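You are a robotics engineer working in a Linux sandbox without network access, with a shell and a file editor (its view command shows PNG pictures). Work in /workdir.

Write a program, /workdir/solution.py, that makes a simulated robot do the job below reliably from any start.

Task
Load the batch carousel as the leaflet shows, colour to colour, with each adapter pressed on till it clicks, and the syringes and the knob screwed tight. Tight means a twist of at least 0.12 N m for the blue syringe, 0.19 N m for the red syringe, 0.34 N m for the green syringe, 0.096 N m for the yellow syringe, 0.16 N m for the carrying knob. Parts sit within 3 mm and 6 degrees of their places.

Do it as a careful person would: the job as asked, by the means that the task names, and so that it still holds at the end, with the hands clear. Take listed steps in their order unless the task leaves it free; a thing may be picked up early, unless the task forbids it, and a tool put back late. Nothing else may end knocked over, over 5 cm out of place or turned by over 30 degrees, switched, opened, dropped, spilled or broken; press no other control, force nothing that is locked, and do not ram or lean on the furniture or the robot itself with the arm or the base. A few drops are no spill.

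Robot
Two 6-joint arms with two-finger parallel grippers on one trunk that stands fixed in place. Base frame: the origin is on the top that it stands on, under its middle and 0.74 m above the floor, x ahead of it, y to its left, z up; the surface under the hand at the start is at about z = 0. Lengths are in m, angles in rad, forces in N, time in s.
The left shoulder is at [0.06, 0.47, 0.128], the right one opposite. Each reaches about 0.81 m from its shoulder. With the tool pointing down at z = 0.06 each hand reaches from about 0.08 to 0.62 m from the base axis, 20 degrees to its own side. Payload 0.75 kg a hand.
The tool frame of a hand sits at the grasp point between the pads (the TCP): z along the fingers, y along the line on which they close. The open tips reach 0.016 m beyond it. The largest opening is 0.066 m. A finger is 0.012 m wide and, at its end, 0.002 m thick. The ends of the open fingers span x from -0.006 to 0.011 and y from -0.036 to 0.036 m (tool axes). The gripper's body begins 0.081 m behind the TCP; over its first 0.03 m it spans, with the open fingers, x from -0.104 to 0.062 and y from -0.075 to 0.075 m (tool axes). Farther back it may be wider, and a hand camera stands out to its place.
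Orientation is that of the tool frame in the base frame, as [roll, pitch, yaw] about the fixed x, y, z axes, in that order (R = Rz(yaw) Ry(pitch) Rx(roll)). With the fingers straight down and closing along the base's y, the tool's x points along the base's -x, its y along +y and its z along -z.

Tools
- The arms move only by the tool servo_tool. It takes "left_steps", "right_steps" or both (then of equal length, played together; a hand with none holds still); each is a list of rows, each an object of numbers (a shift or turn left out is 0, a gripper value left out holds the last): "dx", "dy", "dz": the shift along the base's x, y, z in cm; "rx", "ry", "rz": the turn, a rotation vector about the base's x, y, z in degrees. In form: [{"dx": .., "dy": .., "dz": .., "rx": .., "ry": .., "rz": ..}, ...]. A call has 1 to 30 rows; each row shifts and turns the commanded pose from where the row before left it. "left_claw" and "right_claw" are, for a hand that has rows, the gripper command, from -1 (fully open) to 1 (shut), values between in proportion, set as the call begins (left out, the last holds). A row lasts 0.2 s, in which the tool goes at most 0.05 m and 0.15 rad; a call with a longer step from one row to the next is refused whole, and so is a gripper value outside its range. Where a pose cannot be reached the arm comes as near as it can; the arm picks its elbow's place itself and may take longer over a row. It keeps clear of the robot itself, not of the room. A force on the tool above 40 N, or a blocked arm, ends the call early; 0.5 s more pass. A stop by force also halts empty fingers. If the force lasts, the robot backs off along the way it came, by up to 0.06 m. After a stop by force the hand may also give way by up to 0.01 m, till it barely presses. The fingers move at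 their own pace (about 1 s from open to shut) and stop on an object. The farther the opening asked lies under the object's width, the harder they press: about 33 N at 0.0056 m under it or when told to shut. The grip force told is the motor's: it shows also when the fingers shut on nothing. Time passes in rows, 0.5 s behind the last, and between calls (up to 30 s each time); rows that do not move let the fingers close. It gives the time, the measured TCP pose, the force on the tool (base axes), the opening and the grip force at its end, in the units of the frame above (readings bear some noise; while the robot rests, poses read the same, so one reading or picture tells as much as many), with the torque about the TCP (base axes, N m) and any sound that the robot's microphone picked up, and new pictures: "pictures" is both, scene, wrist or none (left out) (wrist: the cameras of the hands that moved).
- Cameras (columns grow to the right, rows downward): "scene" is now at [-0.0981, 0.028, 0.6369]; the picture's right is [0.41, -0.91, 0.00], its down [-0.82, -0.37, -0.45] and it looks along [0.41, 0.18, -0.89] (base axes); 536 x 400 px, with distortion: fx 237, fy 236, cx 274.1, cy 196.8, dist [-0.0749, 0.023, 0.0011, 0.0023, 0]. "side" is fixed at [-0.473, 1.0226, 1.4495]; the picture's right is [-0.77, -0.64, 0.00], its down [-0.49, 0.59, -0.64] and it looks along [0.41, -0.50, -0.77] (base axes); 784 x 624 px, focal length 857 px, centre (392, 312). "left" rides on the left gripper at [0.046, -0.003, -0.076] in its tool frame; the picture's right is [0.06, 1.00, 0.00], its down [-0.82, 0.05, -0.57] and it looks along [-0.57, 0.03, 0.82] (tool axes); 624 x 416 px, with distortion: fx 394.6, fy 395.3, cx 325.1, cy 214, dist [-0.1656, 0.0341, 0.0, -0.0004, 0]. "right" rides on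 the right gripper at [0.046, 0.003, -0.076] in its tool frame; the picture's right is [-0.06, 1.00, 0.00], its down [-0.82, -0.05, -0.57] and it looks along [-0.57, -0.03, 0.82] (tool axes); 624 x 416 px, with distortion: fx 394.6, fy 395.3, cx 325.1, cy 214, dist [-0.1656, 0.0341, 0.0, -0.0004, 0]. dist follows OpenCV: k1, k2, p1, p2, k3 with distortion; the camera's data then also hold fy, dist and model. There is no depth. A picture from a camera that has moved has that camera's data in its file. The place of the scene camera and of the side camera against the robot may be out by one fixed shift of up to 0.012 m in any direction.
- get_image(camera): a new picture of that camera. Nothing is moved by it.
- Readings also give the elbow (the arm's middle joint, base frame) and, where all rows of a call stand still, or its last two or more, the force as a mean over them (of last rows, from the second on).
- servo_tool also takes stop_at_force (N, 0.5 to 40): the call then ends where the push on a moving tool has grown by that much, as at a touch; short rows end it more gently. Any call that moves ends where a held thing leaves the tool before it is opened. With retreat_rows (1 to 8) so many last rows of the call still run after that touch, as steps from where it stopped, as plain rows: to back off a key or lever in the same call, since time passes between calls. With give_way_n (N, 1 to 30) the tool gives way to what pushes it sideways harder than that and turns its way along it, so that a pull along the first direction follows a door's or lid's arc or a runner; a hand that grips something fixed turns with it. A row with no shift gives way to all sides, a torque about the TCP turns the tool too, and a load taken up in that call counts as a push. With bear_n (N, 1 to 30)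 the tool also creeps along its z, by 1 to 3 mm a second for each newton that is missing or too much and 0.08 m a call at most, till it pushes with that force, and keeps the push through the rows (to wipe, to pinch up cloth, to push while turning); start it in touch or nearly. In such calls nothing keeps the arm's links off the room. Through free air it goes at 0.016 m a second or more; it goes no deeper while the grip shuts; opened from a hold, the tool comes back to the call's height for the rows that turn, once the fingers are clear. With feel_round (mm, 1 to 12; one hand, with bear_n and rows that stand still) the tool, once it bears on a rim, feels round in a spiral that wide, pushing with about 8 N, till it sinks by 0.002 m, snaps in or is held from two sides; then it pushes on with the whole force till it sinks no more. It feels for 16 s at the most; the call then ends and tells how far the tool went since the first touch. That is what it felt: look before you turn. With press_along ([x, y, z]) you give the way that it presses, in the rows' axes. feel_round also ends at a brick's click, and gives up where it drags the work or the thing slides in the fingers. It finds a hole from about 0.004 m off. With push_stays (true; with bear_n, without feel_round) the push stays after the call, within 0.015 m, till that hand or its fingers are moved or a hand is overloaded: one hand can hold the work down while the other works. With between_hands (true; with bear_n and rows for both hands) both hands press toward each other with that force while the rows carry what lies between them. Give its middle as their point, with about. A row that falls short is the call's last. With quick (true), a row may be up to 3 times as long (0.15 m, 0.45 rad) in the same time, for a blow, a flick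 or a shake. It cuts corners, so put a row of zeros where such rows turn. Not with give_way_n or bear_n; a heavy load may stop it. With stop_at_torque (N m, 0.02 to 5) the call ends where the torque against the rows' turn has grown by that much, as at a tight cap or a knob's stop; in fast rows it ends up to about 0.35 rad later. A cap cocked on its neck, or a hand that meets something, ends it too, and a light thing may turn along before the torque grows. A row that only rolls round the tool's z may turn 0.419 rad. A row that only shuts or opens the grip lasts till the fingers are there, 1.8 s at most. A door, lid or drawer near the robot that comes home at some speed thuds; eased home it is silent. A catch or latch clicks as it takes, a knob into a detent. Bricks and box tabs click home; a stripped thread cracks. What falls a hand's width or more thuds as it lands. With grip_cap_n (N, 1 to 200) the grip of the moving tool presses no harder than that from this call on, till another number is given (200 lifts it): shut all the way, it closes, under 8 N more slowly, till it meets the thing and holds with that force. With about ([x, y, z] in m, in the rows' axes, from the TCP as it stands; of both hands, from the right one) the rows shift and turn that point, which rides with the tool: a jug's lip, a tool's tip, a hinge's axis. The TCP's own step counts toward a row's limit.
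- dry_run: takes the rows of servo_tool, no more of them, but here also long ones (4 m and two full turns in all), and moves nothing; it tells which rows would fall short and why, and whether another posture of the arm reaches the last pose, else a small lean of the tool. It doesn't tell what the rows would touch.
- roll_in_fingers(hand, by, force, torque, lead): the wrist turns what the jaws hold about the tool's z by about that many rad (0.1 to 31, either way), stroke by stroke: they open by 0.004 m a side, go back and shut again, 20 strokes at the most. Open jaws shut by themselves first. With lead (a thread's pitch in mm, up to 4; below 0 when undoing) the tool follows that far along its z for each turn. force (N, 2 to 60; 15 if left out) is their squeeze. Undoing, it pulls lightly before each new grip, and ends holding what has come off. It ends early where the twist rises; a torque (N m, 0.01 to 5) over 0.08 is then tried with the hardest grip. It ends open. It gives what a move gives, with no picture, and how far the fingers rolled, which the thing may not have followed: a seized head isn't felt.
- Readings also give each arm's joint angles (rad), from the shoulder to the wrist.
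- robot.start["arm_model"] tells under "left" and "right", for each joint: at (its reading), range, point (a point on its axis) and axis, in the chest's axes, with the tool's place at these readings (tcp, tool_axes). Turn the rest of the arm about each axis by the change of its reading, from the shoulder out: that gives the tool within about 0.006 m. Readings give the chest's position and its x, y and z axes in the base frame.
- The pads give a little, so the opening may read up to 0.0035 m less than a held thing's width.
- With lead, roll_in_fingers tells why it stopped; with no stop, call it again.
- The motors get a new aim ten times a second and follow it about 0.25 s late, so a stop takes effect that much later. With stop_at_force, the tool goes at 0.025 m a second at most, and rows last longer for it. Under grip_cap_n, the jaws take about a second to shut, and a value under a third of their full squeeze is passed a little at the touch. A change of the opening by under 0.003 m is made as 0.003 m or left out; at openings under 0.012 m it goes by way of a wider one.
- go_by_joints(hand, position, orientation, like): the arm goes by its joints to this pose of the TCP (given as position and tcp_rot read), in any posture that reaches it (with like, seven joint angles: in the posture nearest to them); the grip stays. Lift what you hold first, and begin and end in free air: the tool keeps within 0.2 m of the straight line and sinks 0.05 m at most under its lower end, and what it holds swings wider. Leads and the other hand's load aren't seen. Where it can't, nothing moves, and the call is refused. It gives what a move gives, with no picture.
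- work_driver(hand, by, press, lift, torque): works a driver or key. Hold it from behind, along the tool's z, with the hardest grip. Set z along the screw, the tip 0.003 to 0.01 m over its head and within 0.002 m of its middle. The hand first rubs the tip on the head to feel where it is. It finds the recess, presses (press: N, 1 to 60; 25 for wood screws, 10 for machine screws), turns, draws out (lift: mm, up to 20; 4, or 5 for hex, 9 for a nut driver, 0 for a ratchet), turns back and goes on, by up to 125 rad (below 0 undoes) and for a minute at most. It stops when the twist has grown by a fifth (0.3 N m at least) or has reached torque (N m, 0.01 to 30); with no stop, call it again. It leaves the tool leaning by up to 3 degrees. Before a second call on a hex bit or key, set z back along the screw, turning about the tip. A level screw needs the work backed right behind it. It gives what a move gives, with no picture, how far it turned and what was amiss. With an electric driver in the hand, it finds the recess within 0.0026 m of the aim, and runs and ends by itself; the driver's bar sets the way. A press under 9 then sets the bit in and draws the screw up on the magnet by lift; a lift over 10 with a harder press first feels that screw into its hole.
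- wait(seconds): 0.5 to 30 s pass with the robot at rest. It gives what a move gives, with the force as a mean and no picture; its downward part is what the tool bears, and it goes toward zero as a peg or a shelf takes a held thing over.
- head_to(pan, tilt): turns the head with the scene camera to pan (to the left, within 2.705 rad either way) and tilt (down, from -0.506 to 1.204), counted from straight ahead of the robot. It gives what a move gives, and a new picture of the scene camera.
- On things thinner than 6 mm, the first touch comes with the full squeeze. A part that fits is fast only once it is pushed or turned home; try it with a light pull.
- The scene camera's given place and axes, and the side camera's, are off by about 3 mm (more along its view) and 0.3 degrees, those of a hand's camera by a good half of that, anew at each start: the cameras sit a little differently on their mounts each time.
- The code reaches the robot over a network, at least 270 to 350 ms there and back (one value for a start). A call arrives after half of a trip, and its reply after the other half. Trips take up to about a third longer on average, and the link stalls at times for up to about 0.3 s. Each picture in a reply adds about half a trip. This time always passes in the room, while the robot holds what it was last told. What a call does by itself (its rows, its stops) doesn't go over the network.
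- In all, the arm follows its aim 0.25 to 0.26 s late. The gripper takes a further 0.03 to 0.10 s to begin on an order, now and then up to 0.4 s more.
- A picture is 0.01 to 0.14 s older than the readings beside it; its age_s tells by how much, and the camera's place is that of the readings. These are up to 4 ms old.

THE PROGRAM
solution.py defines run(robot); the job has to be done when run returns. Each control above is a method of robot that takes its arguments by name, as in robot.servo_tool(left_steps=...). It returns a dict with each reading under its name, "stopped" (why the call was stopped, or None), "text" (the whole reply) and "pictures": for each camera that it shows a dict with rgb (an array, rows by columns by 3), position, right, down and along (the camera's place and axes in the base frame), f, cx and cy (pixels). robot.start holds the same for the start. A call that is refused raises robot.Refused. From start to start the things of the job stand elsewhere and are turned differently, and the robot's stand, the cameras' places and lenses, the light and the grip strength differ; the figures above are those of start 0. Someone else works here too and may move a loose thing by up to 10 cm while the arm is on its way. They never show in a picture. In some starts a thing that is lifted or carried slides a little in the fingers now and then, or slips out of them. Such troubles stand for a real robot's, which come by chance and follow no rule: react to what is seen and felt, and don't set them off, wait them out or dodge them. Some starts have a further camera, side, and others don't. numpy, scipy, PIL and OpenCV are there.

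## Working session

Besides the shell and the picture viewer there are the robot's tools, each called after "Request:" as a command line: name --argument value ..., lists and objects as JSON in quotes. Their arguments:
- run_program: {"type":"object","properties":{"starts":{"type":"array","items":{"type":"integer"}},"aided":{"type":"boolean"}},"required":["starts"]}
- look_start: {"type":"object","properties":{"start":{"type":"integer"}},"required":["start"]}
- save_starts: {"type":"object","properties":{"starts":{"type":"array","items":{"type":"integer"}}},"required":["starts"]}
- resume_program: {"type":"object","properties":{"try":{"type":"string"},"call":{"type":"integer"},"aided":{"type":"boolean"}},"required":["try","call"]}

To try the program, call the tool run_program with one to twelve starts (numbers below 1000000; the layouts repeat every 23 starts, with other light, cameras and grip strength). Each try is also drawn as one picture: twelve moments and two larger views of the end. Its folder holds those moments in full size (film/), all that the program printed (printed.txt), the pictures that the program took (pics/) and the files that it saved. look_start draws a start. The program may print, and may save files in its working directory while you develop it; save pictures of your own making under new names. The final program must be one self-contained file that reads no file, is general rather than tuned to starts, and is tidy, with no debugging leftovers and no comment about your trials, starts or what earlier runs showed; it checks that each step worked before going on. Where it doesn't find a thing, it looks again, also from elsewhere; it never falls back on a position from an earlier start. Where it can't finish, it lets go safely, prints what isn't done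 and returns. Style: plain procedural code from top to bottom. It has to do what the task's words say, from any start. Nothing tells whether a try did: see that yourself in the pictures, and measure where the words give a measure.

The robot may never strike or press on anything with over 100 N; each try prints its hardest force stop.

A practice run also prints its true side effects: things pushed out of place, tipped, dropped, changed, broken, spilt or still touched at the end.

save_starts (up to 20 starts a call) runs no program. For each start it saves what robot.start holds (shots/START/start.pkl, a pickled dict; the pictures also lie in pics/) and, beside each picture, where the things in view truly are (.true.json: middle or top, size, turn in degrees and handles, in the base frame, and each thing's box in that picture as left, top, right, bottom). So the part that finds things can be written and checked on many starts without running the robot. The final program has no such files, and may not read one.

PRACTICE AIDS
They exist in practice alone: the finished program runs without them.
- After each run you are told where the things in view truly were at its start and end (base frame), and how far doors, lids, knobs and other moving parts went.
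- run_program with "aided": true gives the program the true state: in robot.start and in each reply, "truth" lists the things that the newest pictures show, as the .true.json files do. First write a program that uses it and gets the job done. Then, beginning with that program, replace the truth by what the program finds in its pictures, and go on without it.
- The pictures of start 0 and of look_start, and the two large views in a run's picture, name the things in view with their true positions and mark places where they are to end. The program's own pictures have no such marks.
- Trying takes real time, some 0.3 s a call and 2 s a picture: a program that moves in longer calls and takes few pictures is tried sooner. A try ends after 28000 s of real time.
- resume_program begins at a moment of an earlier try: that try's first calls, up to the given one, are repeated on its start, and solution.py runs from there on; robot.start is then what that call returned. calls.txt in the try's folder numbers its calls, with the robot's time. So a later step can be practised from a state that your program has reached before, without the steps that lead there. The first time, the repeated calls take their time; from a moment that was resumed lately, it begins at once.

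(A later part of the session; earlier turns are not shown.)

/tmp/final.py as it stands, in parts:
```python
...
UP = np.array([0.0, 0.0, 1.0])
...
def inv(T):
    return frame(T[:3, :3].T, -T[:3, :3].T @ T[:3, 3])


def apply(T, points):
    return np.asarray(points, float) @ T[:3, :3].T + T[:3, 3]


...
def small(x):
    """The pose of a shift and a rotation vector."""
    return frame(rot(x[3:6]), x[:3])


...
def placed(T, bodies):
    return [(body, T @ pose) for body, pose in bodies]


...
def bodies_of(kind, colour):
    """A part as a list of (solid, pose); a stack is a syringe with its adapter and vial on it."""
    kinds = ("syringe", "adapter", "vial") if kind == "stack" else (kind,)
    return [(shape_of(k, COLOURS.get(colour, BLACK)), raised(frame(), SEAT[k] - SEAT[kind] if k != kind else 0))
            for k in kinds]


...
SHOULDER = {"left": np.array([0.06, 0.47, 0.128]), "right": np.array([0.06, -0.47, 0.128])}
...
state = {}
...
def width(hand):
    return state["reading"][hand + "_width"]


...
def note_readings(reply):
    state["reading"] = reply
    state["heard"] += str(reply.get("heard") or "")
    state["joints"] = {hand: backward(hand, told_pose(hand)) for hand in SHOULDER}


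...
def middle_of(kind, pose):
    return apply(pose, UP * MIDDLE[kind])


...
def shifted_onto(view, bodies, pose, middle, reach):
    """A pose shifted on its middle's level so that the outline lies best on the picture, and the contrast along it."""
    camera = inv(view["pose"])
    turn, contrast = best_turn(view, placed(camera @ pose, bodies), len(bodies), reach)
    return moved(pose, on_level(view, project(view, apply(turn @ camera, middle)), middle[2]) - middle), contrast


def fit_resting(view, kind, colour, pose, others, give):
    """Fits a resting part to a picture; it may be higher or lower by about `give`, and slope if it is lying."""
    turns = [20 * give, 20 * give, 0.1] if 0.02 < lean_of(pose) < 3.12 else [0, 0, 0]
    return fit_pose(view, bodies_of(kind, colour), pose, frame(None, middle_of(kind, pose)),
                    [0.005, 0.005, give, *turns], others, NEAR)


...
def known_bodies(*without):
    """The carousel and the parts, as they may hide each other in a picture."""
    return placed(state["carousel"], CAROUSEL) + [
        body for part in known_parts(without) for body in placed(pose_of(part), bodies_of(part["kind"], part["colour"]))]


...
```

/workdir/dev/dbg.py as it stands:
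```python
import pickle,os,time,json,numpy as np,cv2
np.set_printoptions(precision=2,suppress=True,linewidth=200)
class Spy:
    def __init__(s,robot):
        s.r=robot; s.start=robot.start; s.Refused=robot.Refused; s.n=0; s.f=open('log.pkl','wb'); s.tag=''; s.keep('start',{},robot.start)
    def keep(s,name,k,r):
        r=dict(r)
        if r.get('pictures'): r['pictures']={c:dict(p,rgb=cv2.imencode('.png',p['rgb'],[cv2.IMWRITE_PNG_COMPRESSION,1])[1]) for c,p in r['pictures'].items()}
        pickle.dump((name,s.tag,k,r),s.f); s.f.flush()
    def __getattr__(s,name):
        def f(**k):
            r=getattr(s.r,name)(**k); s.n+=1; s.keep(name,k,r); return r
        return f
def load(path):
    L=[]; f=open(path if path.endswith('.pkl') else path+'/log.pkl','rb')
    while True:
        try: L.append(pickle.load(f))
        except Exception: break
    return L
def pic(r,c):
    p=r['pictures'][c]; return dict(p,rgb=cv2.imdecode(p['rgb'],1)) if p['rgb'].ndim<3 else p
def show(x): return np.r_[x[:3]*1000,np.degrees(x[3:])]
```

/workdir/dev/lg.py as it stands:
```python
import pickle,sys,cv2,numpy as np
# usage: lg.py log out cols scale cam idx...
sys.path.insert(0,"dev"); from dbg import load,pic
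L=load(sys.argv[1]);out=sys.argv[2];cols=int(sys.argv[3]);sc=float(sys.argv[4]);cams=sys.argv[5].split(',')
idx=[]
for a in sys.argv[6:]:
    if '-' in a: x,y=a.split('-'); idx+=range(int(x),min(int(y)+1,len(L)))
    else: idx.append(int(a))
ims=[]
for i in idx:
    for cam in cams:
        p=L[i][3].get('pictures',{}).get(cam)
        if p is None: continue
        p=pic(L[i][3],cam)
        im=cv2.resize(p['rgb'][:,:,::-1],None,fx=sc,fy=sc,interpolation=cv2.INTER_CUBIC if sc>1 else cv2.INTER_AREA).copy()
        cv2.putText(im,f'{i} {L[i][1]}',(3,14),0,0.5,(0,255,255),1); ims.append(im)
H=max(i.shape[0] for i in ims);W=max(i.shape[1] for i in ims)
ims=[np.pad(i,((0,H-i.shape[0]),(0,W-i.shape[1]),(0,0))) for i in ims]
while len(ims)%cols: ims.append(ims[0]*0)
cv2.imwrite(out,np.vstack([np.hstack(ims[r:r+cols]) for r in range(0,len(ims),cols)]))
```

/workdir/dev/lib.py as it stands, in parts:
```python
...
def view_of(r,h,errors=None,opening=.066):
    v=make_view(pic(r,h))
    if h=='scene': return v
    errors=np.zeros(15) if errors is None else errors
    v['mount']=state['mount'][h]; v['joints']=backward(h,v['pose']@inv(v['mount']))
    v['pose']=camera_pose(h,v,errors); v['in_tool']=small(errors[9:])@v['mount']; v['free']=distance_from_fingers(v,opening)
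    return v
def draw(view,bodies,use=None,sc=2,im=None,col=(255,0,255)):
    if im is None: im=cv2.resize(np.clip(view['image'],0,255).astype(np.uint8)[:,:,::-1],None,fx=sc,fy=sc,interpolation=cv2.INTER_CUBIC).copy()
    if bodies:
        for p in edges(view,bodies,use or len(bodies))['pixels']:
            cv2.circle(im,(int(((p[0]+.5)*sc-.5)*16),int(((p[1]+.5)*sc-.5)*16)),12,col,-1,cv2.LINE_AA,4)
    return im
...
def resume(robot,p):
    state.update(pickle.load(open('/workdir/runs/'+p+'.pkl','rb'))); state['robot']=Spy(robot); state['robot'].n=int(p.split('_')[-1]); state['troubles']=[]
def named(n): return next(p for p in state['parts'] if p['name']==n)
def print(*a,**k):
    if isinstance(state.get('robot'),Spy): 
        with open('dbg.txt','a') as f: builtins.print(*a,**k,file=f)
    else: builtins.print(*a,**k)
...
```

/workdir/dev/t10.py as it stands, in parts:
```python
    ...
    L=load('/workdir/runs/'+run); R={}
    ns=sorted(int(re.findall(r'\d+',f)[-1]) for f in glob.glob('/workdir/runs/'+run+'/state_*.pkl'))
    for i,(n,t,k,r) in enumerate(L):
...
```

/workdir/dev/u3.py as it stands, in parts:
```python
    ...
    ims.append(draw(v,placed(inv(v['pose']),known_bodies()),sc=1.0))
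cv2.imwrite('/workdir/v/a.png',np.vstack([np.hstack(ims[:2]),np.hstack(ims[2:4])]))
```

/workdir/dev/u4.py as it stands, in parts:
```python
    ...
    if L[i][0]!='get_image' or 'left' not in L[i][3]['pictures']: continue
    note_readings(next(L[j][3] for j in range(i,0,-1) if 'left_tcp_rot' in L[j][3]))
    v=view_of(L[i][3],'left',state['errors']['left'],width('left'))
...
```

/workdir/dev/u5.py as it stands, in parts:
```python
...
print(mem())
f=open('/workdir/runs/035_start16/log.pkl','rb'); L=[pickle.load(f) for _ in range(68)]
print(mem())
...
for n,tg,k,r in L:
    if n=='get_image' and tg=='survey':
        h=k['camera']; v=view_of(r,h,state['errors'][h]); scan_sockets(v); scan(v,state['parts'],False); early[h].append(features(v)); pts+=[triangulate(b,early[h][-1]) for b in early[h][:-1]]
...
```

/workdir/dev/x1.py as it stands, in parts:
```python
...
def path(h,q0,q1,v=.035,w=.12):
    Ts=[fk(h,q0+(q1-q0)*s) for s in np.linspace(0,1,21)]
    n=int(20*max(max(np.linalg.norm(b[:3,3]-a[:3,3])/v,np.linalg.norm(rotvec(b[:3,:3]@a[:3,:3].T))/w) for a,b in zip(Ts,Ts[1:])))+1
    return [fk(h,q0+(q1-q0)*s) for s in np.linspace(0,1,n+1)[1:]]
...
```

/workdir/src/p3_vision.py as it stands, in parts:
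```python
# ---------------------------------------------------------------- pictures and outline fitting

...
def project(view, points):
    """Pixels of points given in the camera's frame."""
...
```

```bash
cd /workdir; sed -n 1,16p runs/036_start49/dbg.txt | cut -c1-110; for s in 51 57 58 65; do echo == $s; sed -n 4,16p runs/036_start$s/dbg.txt | cut -c1-110; done
```

```text
calibrated left 7 1.28 1.7
calibrated right 3 0.16 1.3
missing [] sockets 4
knob 65 159
   see knob [ 5.3 -1.4 -2.2] 12.4 82.0 0.42 96
   carousel [ 0.3 -1.8 -1.2] [0.71] 75
   seated knob [ 0.  0.  0.  0.  0. -0.] 0.0 0.0 0 0.0
   carousel [-0.1 -2.2 -1.8] [0.75] 59
   seated knob [ 0.  0.  0.  0.  0. -0.] 0.0 0.0 0 0.0
   carousel [ 0.4 -4.4 -0.3] [0.93] 539
   seated knob [ 0.  0.  0. -0. -0.  0.] 0.0 0.0 0 0.0
   carousel [0. 0. 0.] [0.0, 0.0] 0
   seated knob [ 0.  0.  0. -0. -0.  0.] 0.0 0.0 0 0.0
   carousel [-4.   5.4  0.2] [0.91] 584
   seated knob [-0.6 -0.7 -0.3  0.1 -0.   0. ] 0.13 0.62 39 0.0
   found knob [133. 206.  15.] 84.0 0.57
== 51
knob 67 153
   see knob [7.6 1.5 0.2] 14.6 84.0 0.38 105
   found knob [197. 296.  14.] 84.0 0.64
   see knob [7.6 1.8 0.6] 14.8 85.0 0.37 103
   found knob [197. 296.  14.] 84.0 0.6
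   see knob [7.4 1.  0.2] 14.3 85.0 0.39 106
   found knob [197. 296.  14.] 84.0 0.62
   see knob [7.6 0.8 0.1] 14.3 85.0 0.38 104
   found knob [197. 297.  14.] 83.0 0.64
   see knob [6.8 0.5 0.3] 14.5 84.0 0.38 106
the knob could not be approached
knob 88 192
   found knob [197. 297.  14.] 84.0 0.63
== 57
knob 67 162
   see knob [-0.1 -0.5 -0.9] 13.7 83.0 0.72 178
   detour right 3 0.1 [16. 19.]
   see knob [ 0.2 -1.8  1.7] 15.4 84.0 0.75 162
   detour right 3 0.1 [20. 48.]
   see knob [-1.6  1.6 -1. ] 14.3 84.0 0.83 192
   see knob [ 0.8 -0.3  0.3] 14.7 82.0 0.74 208
   detour right 3 0.1 [19. 20.]
   see knob [ 1.1 -1.1  0.1] 14.7 84.0 0.75 162
the knob could not be approached
knob 82 203
   see knob [-0.5  1.9 -1.4] 13.3 84.0 0.67 145
   see knob [-0.2 -2.2  2.2] 15.5 84.0 0.77 160
== 58
knob 67 162
   see knob [-0.5 -6.9 -0.3] 14.1 84.0 0.24 94
   found knob [ 334. -102.   14.] 84.0 0.69
   see knob [ 0.6 -3.9 -0.1] 14.1 84.0 0.24 93
   found knob [ 334. -102.   14.] 83.0 0.7
   see knob [-0.1 -1.9 -0.2] 14.0 84.0 0.27 90
   found knob [ 334. -102.   14.] 83.0 0.71
   see knob [ 0.6 -3.8 -0.2] 14.0 84.0 0.24 96
   found knob [ 334. -102.   14.] 84.0 0.71
   see knob [ 0.3 -2.5 -0.2] 14.1 84.0 0.27 93
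the knob could not be approached
knob 86 227
   found knob [ 334. -102.   14.] 83.0 0.76
== 65
knob 67 162
   see knob [ 3.  -5.2 -1. ] 13.6 83.0 0.32 93
   found knob [165. 190.  14.] 85.0 0.6
   see knob [ 2.2 -1.2 -0.5] 13.2 85.0 0.34 92
   found knob [165. 190.  14.] 84.0 0.67
   see knob [ 1.7 -0.8 -0.5] 13.2 84.0 0.33 97
   found knob [165. 190.  14.] 84.0 0.65
   see knob [ 1.9 -1.1 -0.5] 13.2 85.0 0.35 92
   found knob [165. 191.  14.] 84.0 0.7
   see knob [ 1.4 -1.  -0.5] 13.1 84.0 0.34 91
the knob could not be approached
knob 97 234
   found knob [165. 191.  14.] 84.0 0.73
```

```bash
cd /workdir; cat >> dev/lib.py <<'E'
E
cat > dev/off.py <<'E'
from lib import *
class Log:
    """lazy log: pictures are read on demand"""
    def __init__(s,d):
        s.d=d if '/' in d else '/workdir/runs/'+d; s.f=open(s.d+'/log.pkl','rb'); s.pos=[]; s.L=[]
        while True:
            p=s.f.tell()
            try: n,t,k,r=pickle.load(s.f)
            except Exception: break
            s.pos.append(p); r=dict(r); r['pictures']={c:None for c in (r.get('pictures') or {})}; s.L.append((n,t,k,r))
    def full(s,i): s.f.seek(s.pos[i]); return pickle.load(s.f)[3]
    def __getitem__(s,i): return s.L[i]
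    def __len__(s): return len(s.L)
    def at(s,i):
        ns=[int(f.split('_')[-1][:-4]) for f in glob.glob(s.d+'/state_*.pkl')]; n=max([x for x in ns if x<=i] or [min(ns)])
        state.update(pickle.load(open(f'{s.d}/state_{n}.pkl','rb')))
        state['mount']={h:small(np.mean(state['mounts'][h],axis=0)) for h in SHOULDER}; s.read(i)
    def read(s,i): note_readings(next(s.L[j][3] for j in range(i,-1,-1) if 'left_tcp_rot' in s.L[j][3]))
    def view(s,i):
        s.read(i); h=s.L[i][2]['camera']; v=view_of(s.full(i),h,state['errors'][h],width(h)); state['joints'][h]=v['joints']; v['hand']=h; return v
    def shots(s,a,b,t=''): return [i for i in range(a,min(b,len(s))) if s.L[i][0]=='get_image' and t in s.L[i][1]]
def crop(im,view,point,size,sc):
    c=(project(view,apply(inv(view['pose']),point))*sc).astype(int); im=np.pad(im,((size,size),(size,size),(0,0))); c=np.clip(c,0,[im.shape[1]-2*size,im.shape[0]-2*size])
    return im[c[1]+size//2:c[1]+size//2+size,c[0]+size//2:c[0]+size//2+size].copy()
def label(im,t): cv2.putText(im,t,(3,14),0,0.5,(0,255,255),1); return im
def sheet(ims,cols,f='/workdir/v/a.png'):
    while len(ims)%cols: ims.append(ims[0]*0)
    cv2.imwrite(f,np.vstack([np.hstack(ims[r:r+cols]) for r in range(0,len(ims),cols)]))
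E
cat > dev/u6.py <<'E'
from off import *
ims=[]
for s in (49,51,58,65):
    L=Log(f'036_start{s}'); i=L.shots(60,120,'over knob')[0]; L.at(i); v=L.view(i); k=named('knob'); P=k['pose']; B=bodies_of('knob',None)
    S,c=shifted_onto(v,B,P,middle_of('knob',P),18); S9,c9=shifted_onto(v,B,P,middle_of('knob',P),9)
    print(s,((S[:3,3]-P[:3,3])*1000).round(1),round(c,1),((S9[:3,3]-P[:3,3])*1000).round(1),round(c9,1),[ (round(fit_resting(v,'knob',None,X,known_bodies(k),g)[1],2)) for X in (P,S,S9) for g in (0.003,0.001)])
    im=draw(v,placed(inv(v['pose'])@P,B),sc=2.5); im=draw(v,placed(inv(v['pose'])@S,B),sc=2.5,im=im,col=(0,255,0))
    ims.append(crop(im,v,apply(P,UP*0.033),450,2.5))
sheet(ims,4)
E
cd dev; python3 u6.py
```

```text
49 [ 6.2 -1.1  0. ] 6.0 [2.2 1.3 0. ] 4.6 [np.float64(0.14), np.float64(0.14), np.float64(0.42), np.float64(0.31), np.float64(0.18), np.float64(0.18)]
51 [5.2 1.1 0. ] 6.5 [-0.1  1.8  0. ] 4.8 [np.float64(0.67), np.float64(0.67), np.float64(0.37), np.float64(0.37), np.float64(0.67), np.float64(0.67)]
58 [-0.4 -6.5 -0. ] 6.4 [-2.6 -3.5 -0. ] 5.3 [np.float64(0.25), np.float64(0.19), np.float64(0.26), np.float64(0.26), np.float64(1.0), np.float64(1.0)]
65 [ 3.1 -4.1 -0. ] 5.5 [ 0.2  1.6 -0. ] 5.0 [np.float64(0.23), np.float64(0.23), np.float64(0.33), np.float64(0.31), np.float64(0.36), np.float64(0.35)]
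```

View /workdir/v/a.png

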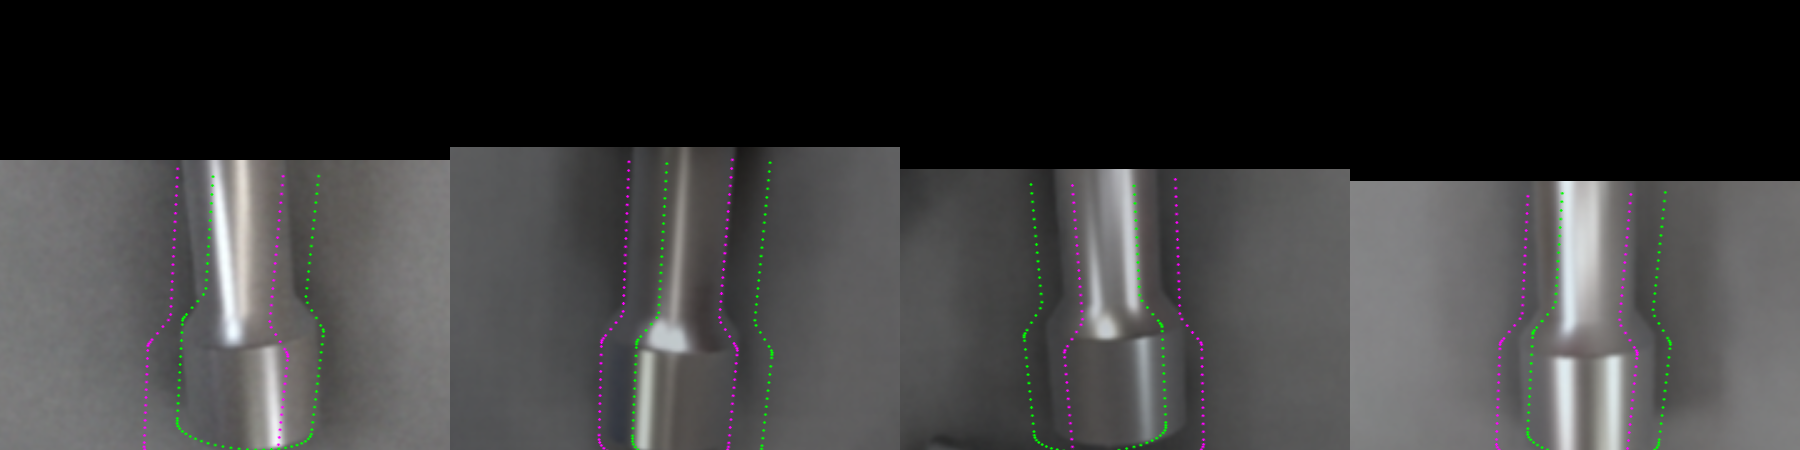

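```bash
cd /workdir; f(){ grep -v "carousel \[\|detour\|errs\|seated knob \[ 0.  0.  0" runs/036_start$1/dbg.txt | awk -v a="$2" 'index($0,a)==1{p=1} p' | head -$3 | cut -c1-105; }; echo == 54; f 54 "knob 6" 17; echo == 65; f 65 "knob 97" 14; echo == 53;  grep -B22 "could not be gripped" runs/036_start53/dbg.txt | grep -v "carousel \[\|detour" | head -12 | cut -c1-105; echo == 57; f 57 "green adapter" 7; grep -B40 "could not be gripped" runs/036_start57/dbg.txt | grep -v "carousel \[\|detour" | head -12 | cut -c1-105; echo == 58; f 58 "green adapter" 12; echo == 62; f 62 "knob 6" 24
```

```text
== 54
knob 67 174
   see knob [ 0.8  2.7 -0.8] 13.8 83.0 0.75 191
   see knob [-2.1 -1.  -0.7] 13.1 84.0 0.73 221
   pick left cost 2.46 slant 6.0 open 35 71
   see knob [0.4 0.1 0.8] 13.9 84.0 0.72 285
   held [ 0.3  0.2 -0.6 -0.  -0.1 -0.2] 0.74 0.79 194 width 0.0189 33.4
   set down [194.  -3.   9.] 84.0 0.46
   see knob [-8.7  6.1  0.2] 14.9 85.0 0.73 233
   pick left cost 1.11 slant 5.0 open 35 258
   see knob [-0.4 -0.5  0.3] 15.2 85.0 0.78 294
   held [ 0.2  0.8 -0.2 -0.  -0.   0. ] 0.83 0.83 223 width 0.0189 33.0
   set down [160.  -3.   9.] 84.0 0.12
   see knob [ 0.2 -0.6  0. ] 14.7 85.0 0.75 230
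   pick left cost 1.09 slant 5.0 open 35 405
   see knob [-0.1 -0.1  0.9] 15.6 85.0 0.7 293
   held [-0.2  0.7 -0.5 -0.   0.1  0.1] 0.84 0.85 225 width 0.0189 33.3
   set down [160.  -3.   9.] 84.0 0.12
== 65
knob 97 234
   found knob [165. 191.  14.] 84.0 0.73
   see knob [-0.2  0.1 -0. ] 13.7 82.0 0.86 171
   pick left cost 1.3 slant 8.0 open 32 107
   see knob [ 0.3 -0.1  1. ] 14.7 82.0 0.84 232
   held [-0.4 -0.4 -0.8 -0.  -0.4  0.3] 0.72 0.76 270 width 0.0156 32.5
   set down [115.  47.   9.] 84.0 0.57
   see knob [ 2.  -0.8 -1.9] 12.8 84.0 0.74 231
   pick left cost 1.25 slant 6.0 open 32 205
   see knob [0.4 0.5 1.1] 13.9 83.0 0.84 275
   held [-1.3  0.1  1.1 -0.  -1.1  1.4] 0.53 0.73 229 width 0.0167 33.0
   set down [116.  47.   9.] 84.0 0.49
   see knob [ 0.9  0.7 -2.1] 12.6 84.0 0.79 235
   pick left cost 1.25 slant 6.0 open 32 302
== 53
   see green syringe [0.5 0.1 0.9] 10.4 90.0 0.74 260
   pick left cost 1.05 slant 0.0 open 31 1289
   see green syringe [-0.   0.   0.2] 10.6 90.0 0.78 329
   held [-1.1  1.   0.2 -0.   0.4  0.1] 0.59 0.55 307 width 0.0155 32.7
   set down [160.  16.   9.] 90.0 0.13
   see green syringe [0.2 0.2 0.8] 10.3 90.0 0.76 239
   pick left cost 1.05 slant 0.0 open 31 1445
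   see green syringe [-0.   0.   0.3] 10.6 90.0 0.77 331
   held [-0.6  0.1 -0.  -0.  -0.1  0.1] 0.61 0.52 319 width 0.0155 33.3
   set down [160.  18.   9.] 90.0 0.13
   see green syringe [ 1.  -1.   0.9] 10.4 90.0 0.74 259
   pick left cost 1.05 slant 0.0 open 31 1604
== 57
green adapter 512 1160
   see green adapter [ 1.3 -1.5 -1.1] 6.9 0.0 0.92 131
   see green adapter [-0.4 -0.6  2.1] 9.0 0.0 0.97 147
   see green adapter [ 0.5  0.9 -2.2] 6.8 0.0 0.94 143
   see green adapter [-0.4 -0.9  2.1] 8.9 0.0 0.97 147
   see green adapter [ 0.4  0.5 -2.2] 6.8 0.0 0.92 144
the green adapter could not be approached
   seated blue syringe [-1.3 -0.3  3.2 -1.1  0.8 -0. ] 0.7 0.7 158 0.86
red syringe 736 1796
   see red syringe [-0.3  0.9  2.3] 11.3 89.0 1.0 151
   pick left cost 1.21 slant 1.0 open 31 739
   see red syringe [ 0.   0.1 -0.2] 11.1 89.0 0.96 209
   held [ 0.   0.4  0.1 -0.   0.   0.1] 0.82 0.82 171 width 0.0155 32.8
   set down [210. -44.   9.] 90.0 0.39
   see red syringe [0.  1.2 0.4] 9.9 89.0 1.0 129
   pick left cost 1.09 slant 1.0 open 31 919
   see red syringe [ 0.6 -0.  -0.4] 9.5 88.0 0.97 190
   held [ 0.1 -0.6  0.1  0.  -0.2  0. ] 0.77 0.76 163 width 0.0155 33.1
   set down [204. -35.   9.] 90.0 0.14
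== 58
green adapter 608 1420
   see green adapter [-1.3 -1.   1.6] 9.6 0.0 0.99 154
   pick right cost 1.29 slant 0.0 open 42 612
   see green adapter [ 0.  -0.3  0.3] 9.9 0.0 1.0 201
   held [-0.6 -0.9  0.3  0.1 -0.1 -0. ] 0.98 0.98 152 width 0.0278 33.0
   set down [129.  20.   0.] 0.0 0.47
no way to grip the green adapter
green adapter 753 1518
no way to grip the green adapter
green adapter 874 1560
no way to grip the green adapter
green adapter 995 1602
== 62
knob 67 186
   see knob [-4.1  2.9 -0. ] 14.6 84.0 0.23 100
   seated knob [ 0.3  0.6  0.7 -0.2  0.1  0. ] 0.1 0.19 63 0.0
   seated knob [ 0.7 -0.5  0.4  0.2  0.2  0. ] 0.09 0.03 69 0.0
   found knob [ 125. -137.   15.] 84.0 0.5
   see knob [ 1.7  2.6 -0.1] 14.4 84.0 0.29 101
   seated knob [0. 0. 0. 0. 0. 0.] 0.0 0.0 0 0.0
   seated knob [0. 0. 0. 0. 0. 0.] 0.0 0.0 0 0.0
   found knob [ 127. -138.   14.] 84.0 0.78
   see knob [-1.1  0.4 -1.4] 12.1 84.0 0.87 153
   pick right cost 0.27 slant 6.0 open 32 132
   see knob [0.4 0.  2.4] 14.5 83.0 0.86 238
the right arm was stopped: stopped in row 6 (right hand): the held thing left the tool; the commanded pos
knob 143 369
   found knob [ 130. -133.   14.] 84.0 0.72
   see knob [ 3.   4.  -0.5] 13.2 84.0 0.28 96
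   found knob [ 131. -133.   14.] 84.0 0.73
   see knob [-2.6  3.6 -0.1] 13.7 84.0 0.22 89
   found knob [ 131. -133.   14.] 84.0 0.79
   see knob [ 2.5  4.1 -0.3] 13.4 84.0 0.24 100
   found knob [ 131. -134.   14.] 84.0 0.74
   see knob [ 2.2  3.9 -0.3] 13.4 84.0 0.23 98
   found knob [ 130. -133.   14.] 84.0 0.78
   see knob [ 2.7  3.5 -0.4] 13.3 84.0 0.23 95
```

```bash
cd /workdir; python3 - <<'E'
import sys; sys.path.insert(0,'dev')
from off import *
L=Log('036_start54'); print([L[i][3]['text'][-260:] for i in range(95,200) if L[i][0]=='dry_run'][:1])
E
grep -h "^   air" runs/036*/dbg.txt | awk '{print $(NF-1)}' | sort -n | tr '\n' ' '; echo; for s in 47 60 64; do echo == $s; grep -m1 -B9 -A0 "does not see" runs/036_start$s/dbg.txt | cut -c1-100; done; python3 dev/lg.py runs/036_start47/log.pkl v/m1.png 3 1 left,right 858-873;  python3 dev/lg.py runs/036_start60/log.pkl v/m2.png 3 1 left,right 1003-1013; python3 -c "
import cv2,numpy as np
a=[cv2.imread('v/m%d.png'%i) for i in (1,2)]; cv2.imwrite('v/m.png',np.vstack([x[-416:] if k else x for k,x in enumerate(a)]))"
```

```text
['right hand would fall short: row 4, 5, 6, 7, 8, 9, 10 (row 4: the arm would meet the other arm; short by 0.019 m and 0.017 rad; no clear posture reaches the last pose from here; it does with the tool turned by [-0.14, -0.209, -0.052] rad about the base axes)']
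0.06 0.08 0.08 0.08 0.09 0.1 0.1 0.13 0.17 0.18 0.19 0.2 0.23 0.28 0.38 0.39 0.4 0.41 0.41 0.42 0.42 0.43 0.43 0.44 0.44 0.44 0.44 0.45 0.45 0.45 0.45 0.45 0.45 0.45 0.46 0.46 0.46 0.46 0.46 0.46 0.47 0.47 0.47 0.47 0.47 0.47 0.47 0.47 0.48 0.48 0.48 0.48 0.49 0.49 0.49 0.49 0.49 0.49 0.5 0.5 0.5 0.5 0.5 0.5 0.5 0.5 0.5 0.51 0.51 0.51 0.51 0.51 0.51 0.52 0.52 0.52 0.52 0.52 0.52 0.52 0.52 0.52 0.53 0.53 0.53 0.53 0.53 0.54 0.54 0.54 0.54 0.54 0.54 0.54 0.54 0.54 0.55 0.55 0.55 0.55 0.55 0.55 0.55 0.56 0.56 0.56 0.57 0.57 0.57 0.57 0.57 0.58 0.58 0.58 0.59 0.59 0.59 0.6 0.6 0.6 0.6 0.6 0.6 0.6 0.6 0.6 0.61 0.61 0.61 0.61 0.61 0.61 0.62 0.62 0.62 0.63 0.63 0.63 0.63 0.63 0.64 0.64 0.64 0.64 0.65 0.65 0.65 0.65 0.65 0.65 0.65 0.65 0.65 0.65 0.66 0.66 0.66 0.66 0.66 0.66 0.66 0.67 0.67 0.68 0.68 0.69 0.69 0.69 0.7 0.7 0.7 0.71 0.72 0.73 0.73 0.73 0.73 0.74 0.75 0.75 0.75 0.76 0.76 0.76 0.78 0.78 0.78 0.79 0.79 0.79 0.8 0.8 0.82 0.83 0.84 0.85 0.85 0.86 0.86 0.89 0.9 0.92 
== 47
   seated red syringe [-0.1  1.2  2.7  1.2 -0.3 -0. ] 0.69 0.7 125 0.96
yellow syringe 855 1981
   see yellow syringe [ 0.5 -1.9  3.2] 12.7 93.0 0.8 263
   pick right cost 0.05 slant 3.0 open 31 858
   see yellow syringe [ 0.1 -0.1 -0.1] 12.6 93.0 0.83 333
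   held [ 0.5 -0.5 -0.1  0.  -0.   0. ] 0.1 0.06 339 width 0.015 33.5
   meet [330.  22. 189.] [94. 53.] 0.28 868
   held [ 0.3 -0.5  0.2  0.  -0.  -0. ] 0.07 0.08 337 width 0.015 33.1
   air [ 4.   0.   0.4 -0.  -0.1 -0. ] 0.08 142
the left hand does not see the yellow syringe in the right hand
== 60
   host [ 0.1 -0.2  0.1] 0.84 50
   entered [ 4.6  3.5 12.1] [3.5, -5.1, 19.9] snap
the blue syringe stands on the rim
blue syringe 1005 2045
   held [-0.2 -0.1 -2.4 -0.2 -5.4 -0. ] 0.3 0.57 125 width 0.0153 32.8
   meet [281. -63. 237.] [87. 52.] 0.27 1006
   detour left 3 0.46 [ 36. 203.]
   held [-0.4 -0.1  0.4 -0.3 -0.3 -0. ] 0.6 0.6 139 width 0.0151 33.0
   air [ 1.3  2.5 -1.4 -0.   0.2 -3. ] 0.28 257
the right hand does not see the blue syringe in the left hand
== 64
   seated red syringe [ 0.8 -0.1  3.2  0.9 -0.8  0. ] 0.76 0.77 152 0.87
blue syringe 1106 2342
   see blue syringe [ 0.3 -0.1  2.2] 11.3 89.0 1.0 140
   pick right cost 0.06 slant 1.0 open 31 1109
   see blue syringe [ 0.1  0.2 -0.1] 11.2 89.0 0.98 189
   held [-0.4  0.3  0.2  0.  -0.2 -0.4] 0.93 0.93 152 width 0.0155 33.0
   meet [269. -51. 177.] [141.  36.] 0.27 1119
   held [-0.1  0.1  4.7 -0.   9.8 -0.2] 0.59 0.67 138 width 0.0155 32.9
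   air [-1.3 -0.2 -0.4  0.4 -0.2 -0. ] 0.18 183
the left hand does not see the blue syringe in the right hand
```

View /workdir/v/m.png

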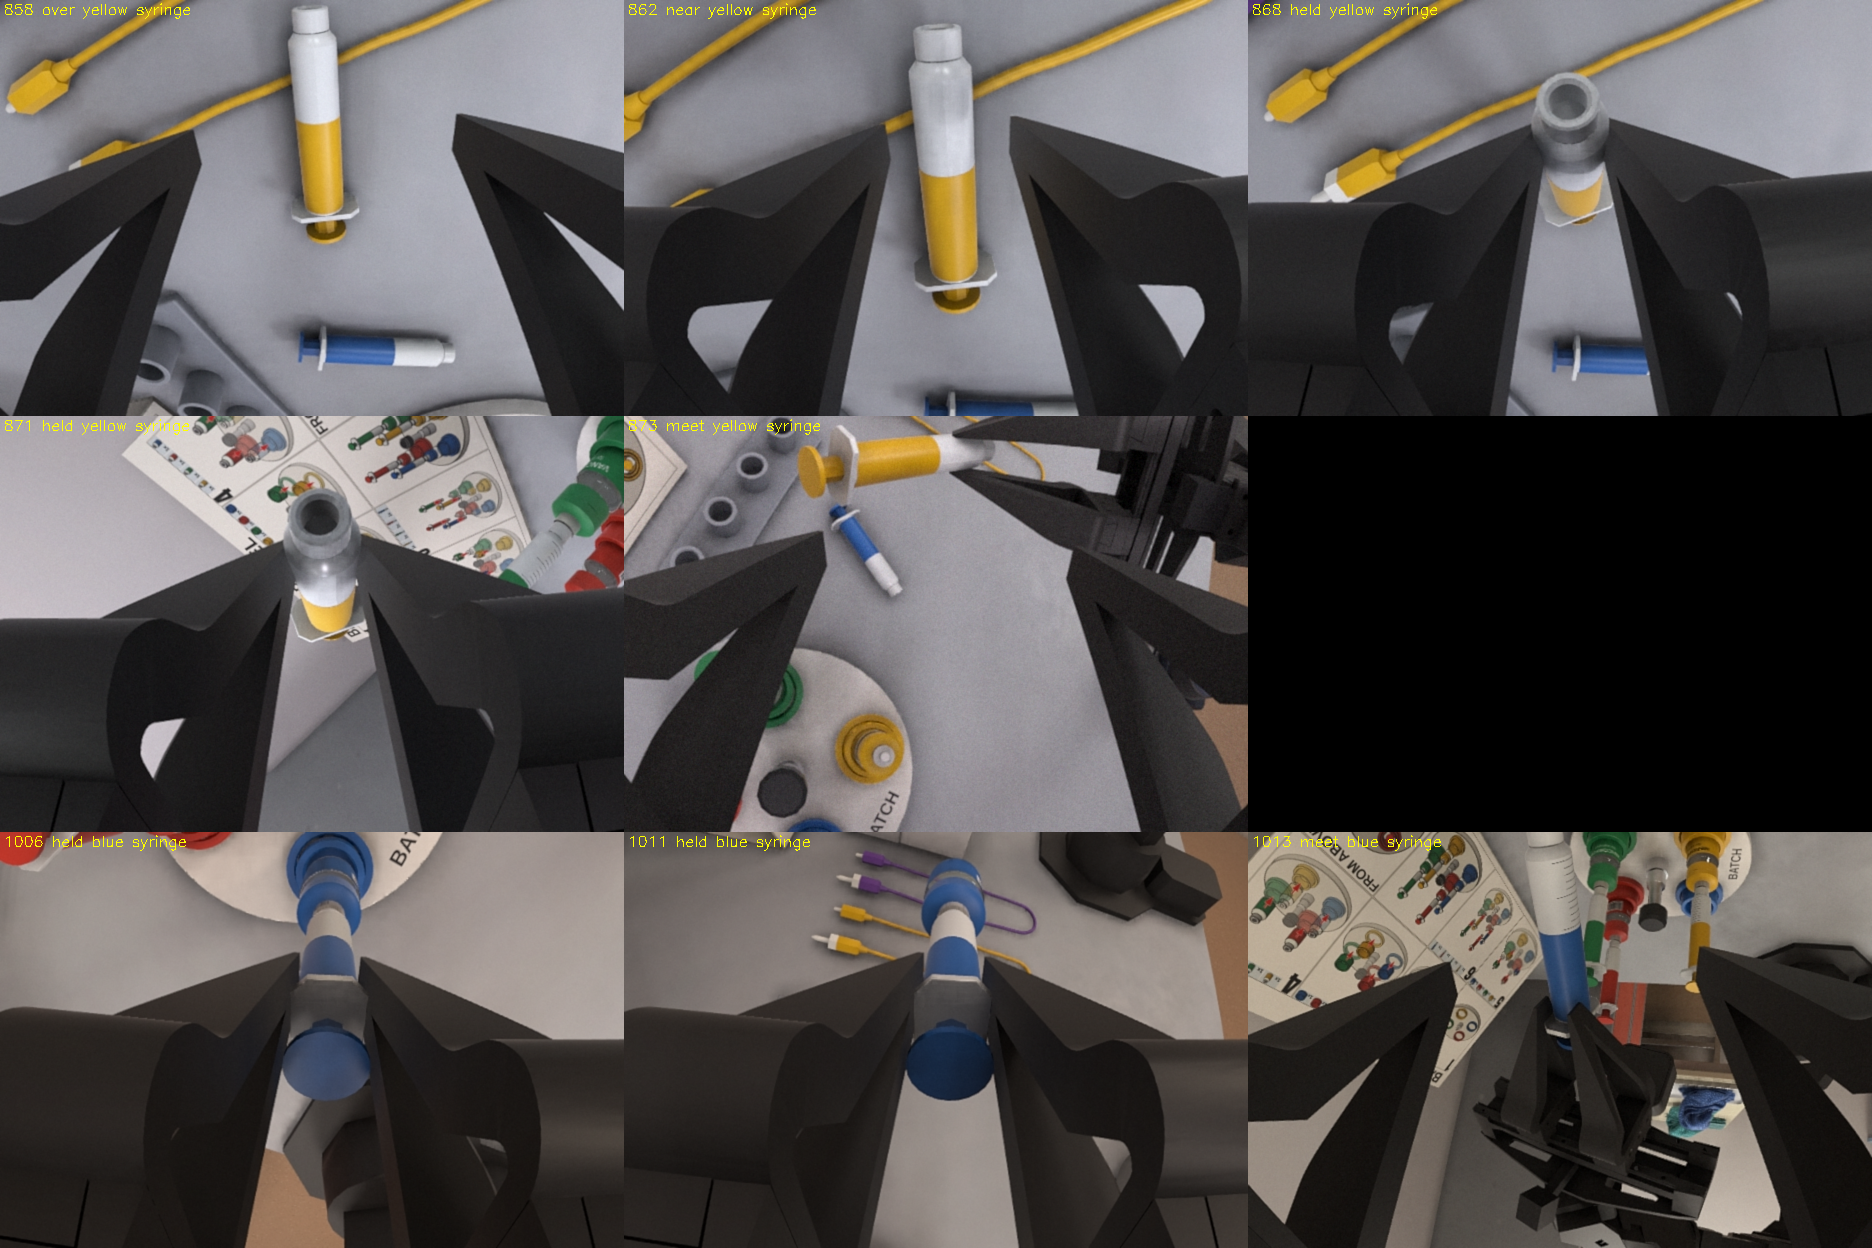

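```bash
cd /workdir; for d in runs/036*; do tr -d '[]' < $d/dbg.txt | awk -v s=${d: -2} 'function ab(x){return x<0?-x:x} /^(green|red|blue|yellow|knob) /{k=$1" "$2;n=0} /^   held/{q=($8>$9?$8:$9); if((ab($2)>2.2||ab($4)>2.6||ab($6)>2.5||q<0.5)&&n++<2&&(s!=54&&s!=65||k!~/knob/)&&(s!=47||k!~/yellow syr/)&&k!=last) {print s,k,"after",prev,":",$2,$3,$4,"|",$5,$6,$7,"|",$8,$9,$10,$12}} {prev=$1}'; done; grep -B16 -m1 "blue syringe stands" runs/036_start60/dbg.txt | cut -c1-110; grep -B6 -A12 "held thing left" runs/036_start54/dbg.txt | cut -c1-200 | grep -v "carousel \[\|seated knob"
```

```text
46 knob 67 after see : -0.7 0.2 -5.3 | 0. 6.4 0.9 | 0.55 0.85 183 0.0168
46 green adapter after green : 0.1 0. -0.2 | 0.2 -3. 0. | 0.72 0.9 165 0.0276
47 knob 121 after held : -0.1 0. 3.8 | 0.1 -0.2 0. | 0.89 0.9 103 0.028
47 green adapter after detour : 0.2 0. 3.5 | 0.1 -0. 0. | 0.93 0.93 163 0.0276
47 blue adapter after blue : -0.1 0.1 -0.2 | 0.6 4.6 -0. | 0.61 0.95 155 0.0276
51 knob 286 after knob : 0.3 0. -0.2 | 0.2 -2.7 0. | 0.75 0.86 118 0.0283
51 knob 294 after knob : 0.5 0. -0.5 | 0.1 -5.4 0. | 0.75 0.85 88 0.0283
51 knob 335 after knob : 0.3 0. -0.2 | -0.3 -3.6 -0. | 0.71 0.82 110 0.0283
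51 knob 382 after knob : 0.2 0.1 -0.1 | 0.3 -3.5 0. | 0.76 0.85 118 0.0281
51 green syringe after air : -0.4 -0.4 -0.6 | 0.4 0.3 0. | 0.39 0.41 147 0.0156
51 green syringe after held : -0.1 -0.1 0.1 | -0.1 0.1 0. | 0.46 0.48 105 0.0156
54 red vial after lowered : -0.4 0. 3.6 | -0. -0.2 0. | 0.99 0.99 77 0.0282
54 red adapter after detour : -0.9 -0.1 3.3 | -0.1 -0.3 -0. | 0.93 0.95 153 0.0276
57 blue syringe after twists : -0.3 0. 0.6 | 0.1 -3. 0. | 0.3 0.68 251 0.0158
58 knob 130 after knob : 0.2 0. -0.1 | -0.4 -2.9 -0. | 0.77 0.88 108 0.0286
60 yellow vial after detour : 0.2 0.1 2.9 | 0.1 -0.1 0. | 0.88 0.89 148 0.0281
60 blue syringe after air : 1.4 0.6 -5.1 | -0.6 -0.2 -0. | 0.44 0.55 172 0.0164
60 blue syringe after blue : -0.2 -0.1 -2.4 | -0.2 -5.4 -0. | 0.3 0.57 125 0.0153
62 yellow adapter after yellow : -0.2 -0. 1.1 | -0.2 -2.8 -0. | 0.81 0.93 235 0.0276
62 green syringe after air : -3.4 -0.6 -0.1 | -0. 2.9 0. | 0.26 0.63 180 0.0155
62 red syringe after see : -0.7 -0.7 3.7 | 0. 17.6 0.2 | 0.13 0.7 288 0.0155
62 red syringe after meet : 0.4 -0.1 -0.3 | -0. 0. -0. | 0.49 0.45 248 0.0155
64 red syringe after meet : -0. -0.1 0. | -0. -0. 0. | 0.49 0.49 345 0.0155
64 blue syringe after meet : -0.1 0.1 4.7 | -0. 9.8 -0.2 | 0.59 0.67 138 0.0155
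64 blue syringe after errs : 2. -1.4 -2.8 | 1.3 0.3 -0. | 0.61 0.68 171 0.0155
64 blue syringe after errs : 1.3 -0.3 -3.7 | -0. 2. -0.5 | 0.55 0.71 228 0.0155
   see blue syringe [ 1.1 -3.8  7.9] 17.6 90.0 0.82 279
   see blue syringe [-2.2  0.5  2.2] 19.8 89.0 1.0 115
   see blue syringe [ 0.9 -0.1 -1. ] 18.9 88.0 0.89 222
   pick right cost 2.13 slant 15.0 open 31 975
   see blue syringe [-0.3  0.1 -0.2] 18.6 89.0 0.81 297
   held [-0.6 -0.2  0.7  0.  -0.5  0. ] 0.62 0.63 301 width 0.0155 32.7
   meet [263. -24. 227.] [145.  45.] 0.72 983
   held [-0.   0.   0.2  0.  -0.1 -0.1] 0.58 0.58 277 width 0.0155 33.1
   air [-1.7  0.7 -0.9  0.1  0.2 -0. ] 0.39 172
   air [ 0.4 -0.4 -1.   0.5  0.   0. ] 0.43 225
   held [ 1.4  0.6 -5.1 -0.6 -0.2 -0. ] 0.44 0.55 172 width 0.0164 33.4
   detour left 3 0.13 [214.  28.]
   held [ 0.2 -0.3 -0.6  0.2 -0.2  0. ] 0.53 0.53 145 width 0.016 33.3
   carousel [-0.1  0.2 -0. ] [1.0] 114
   host [ 0.1 -0.2  0.1] 0.84 50
   entered [ 4.6  3.5 12.1] [3.5, -5.1, 19.9] snap
the blue syringe stands on the rim
   set down [159.  -2.   9.] 84.0 0.11
the knob could not be gripped as needed
knob 3047 1756
   see knob [ 1.4 -1.4  0.2] 14.9 85.0 0.73 229
   pick left cost 1.09 slant 5.0 open 35 3179
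   see knob [-0.1 -0.3  0.4] 15.4 85.0 0.72 295
the left arm was stopped: stopped in row 7 (left hand): the held thing left the tool; the commanded pose is now the measured one
knob 3187 1817
   found knob [160. -16.  14.] 84.0 0.58
   see knob [ 2.1 -0.7 -0.7] 13.8 83.0 0.32 93
   detour right 3 0.11 [ 55. 371.]
   found knob [161. -16.  15.] 84.0 0.54
   see knob [ 1.4 -1.2  0.1] 14.7 84.0 0.31 96
   detour right 3 0.11 [ 50. 371.]
```

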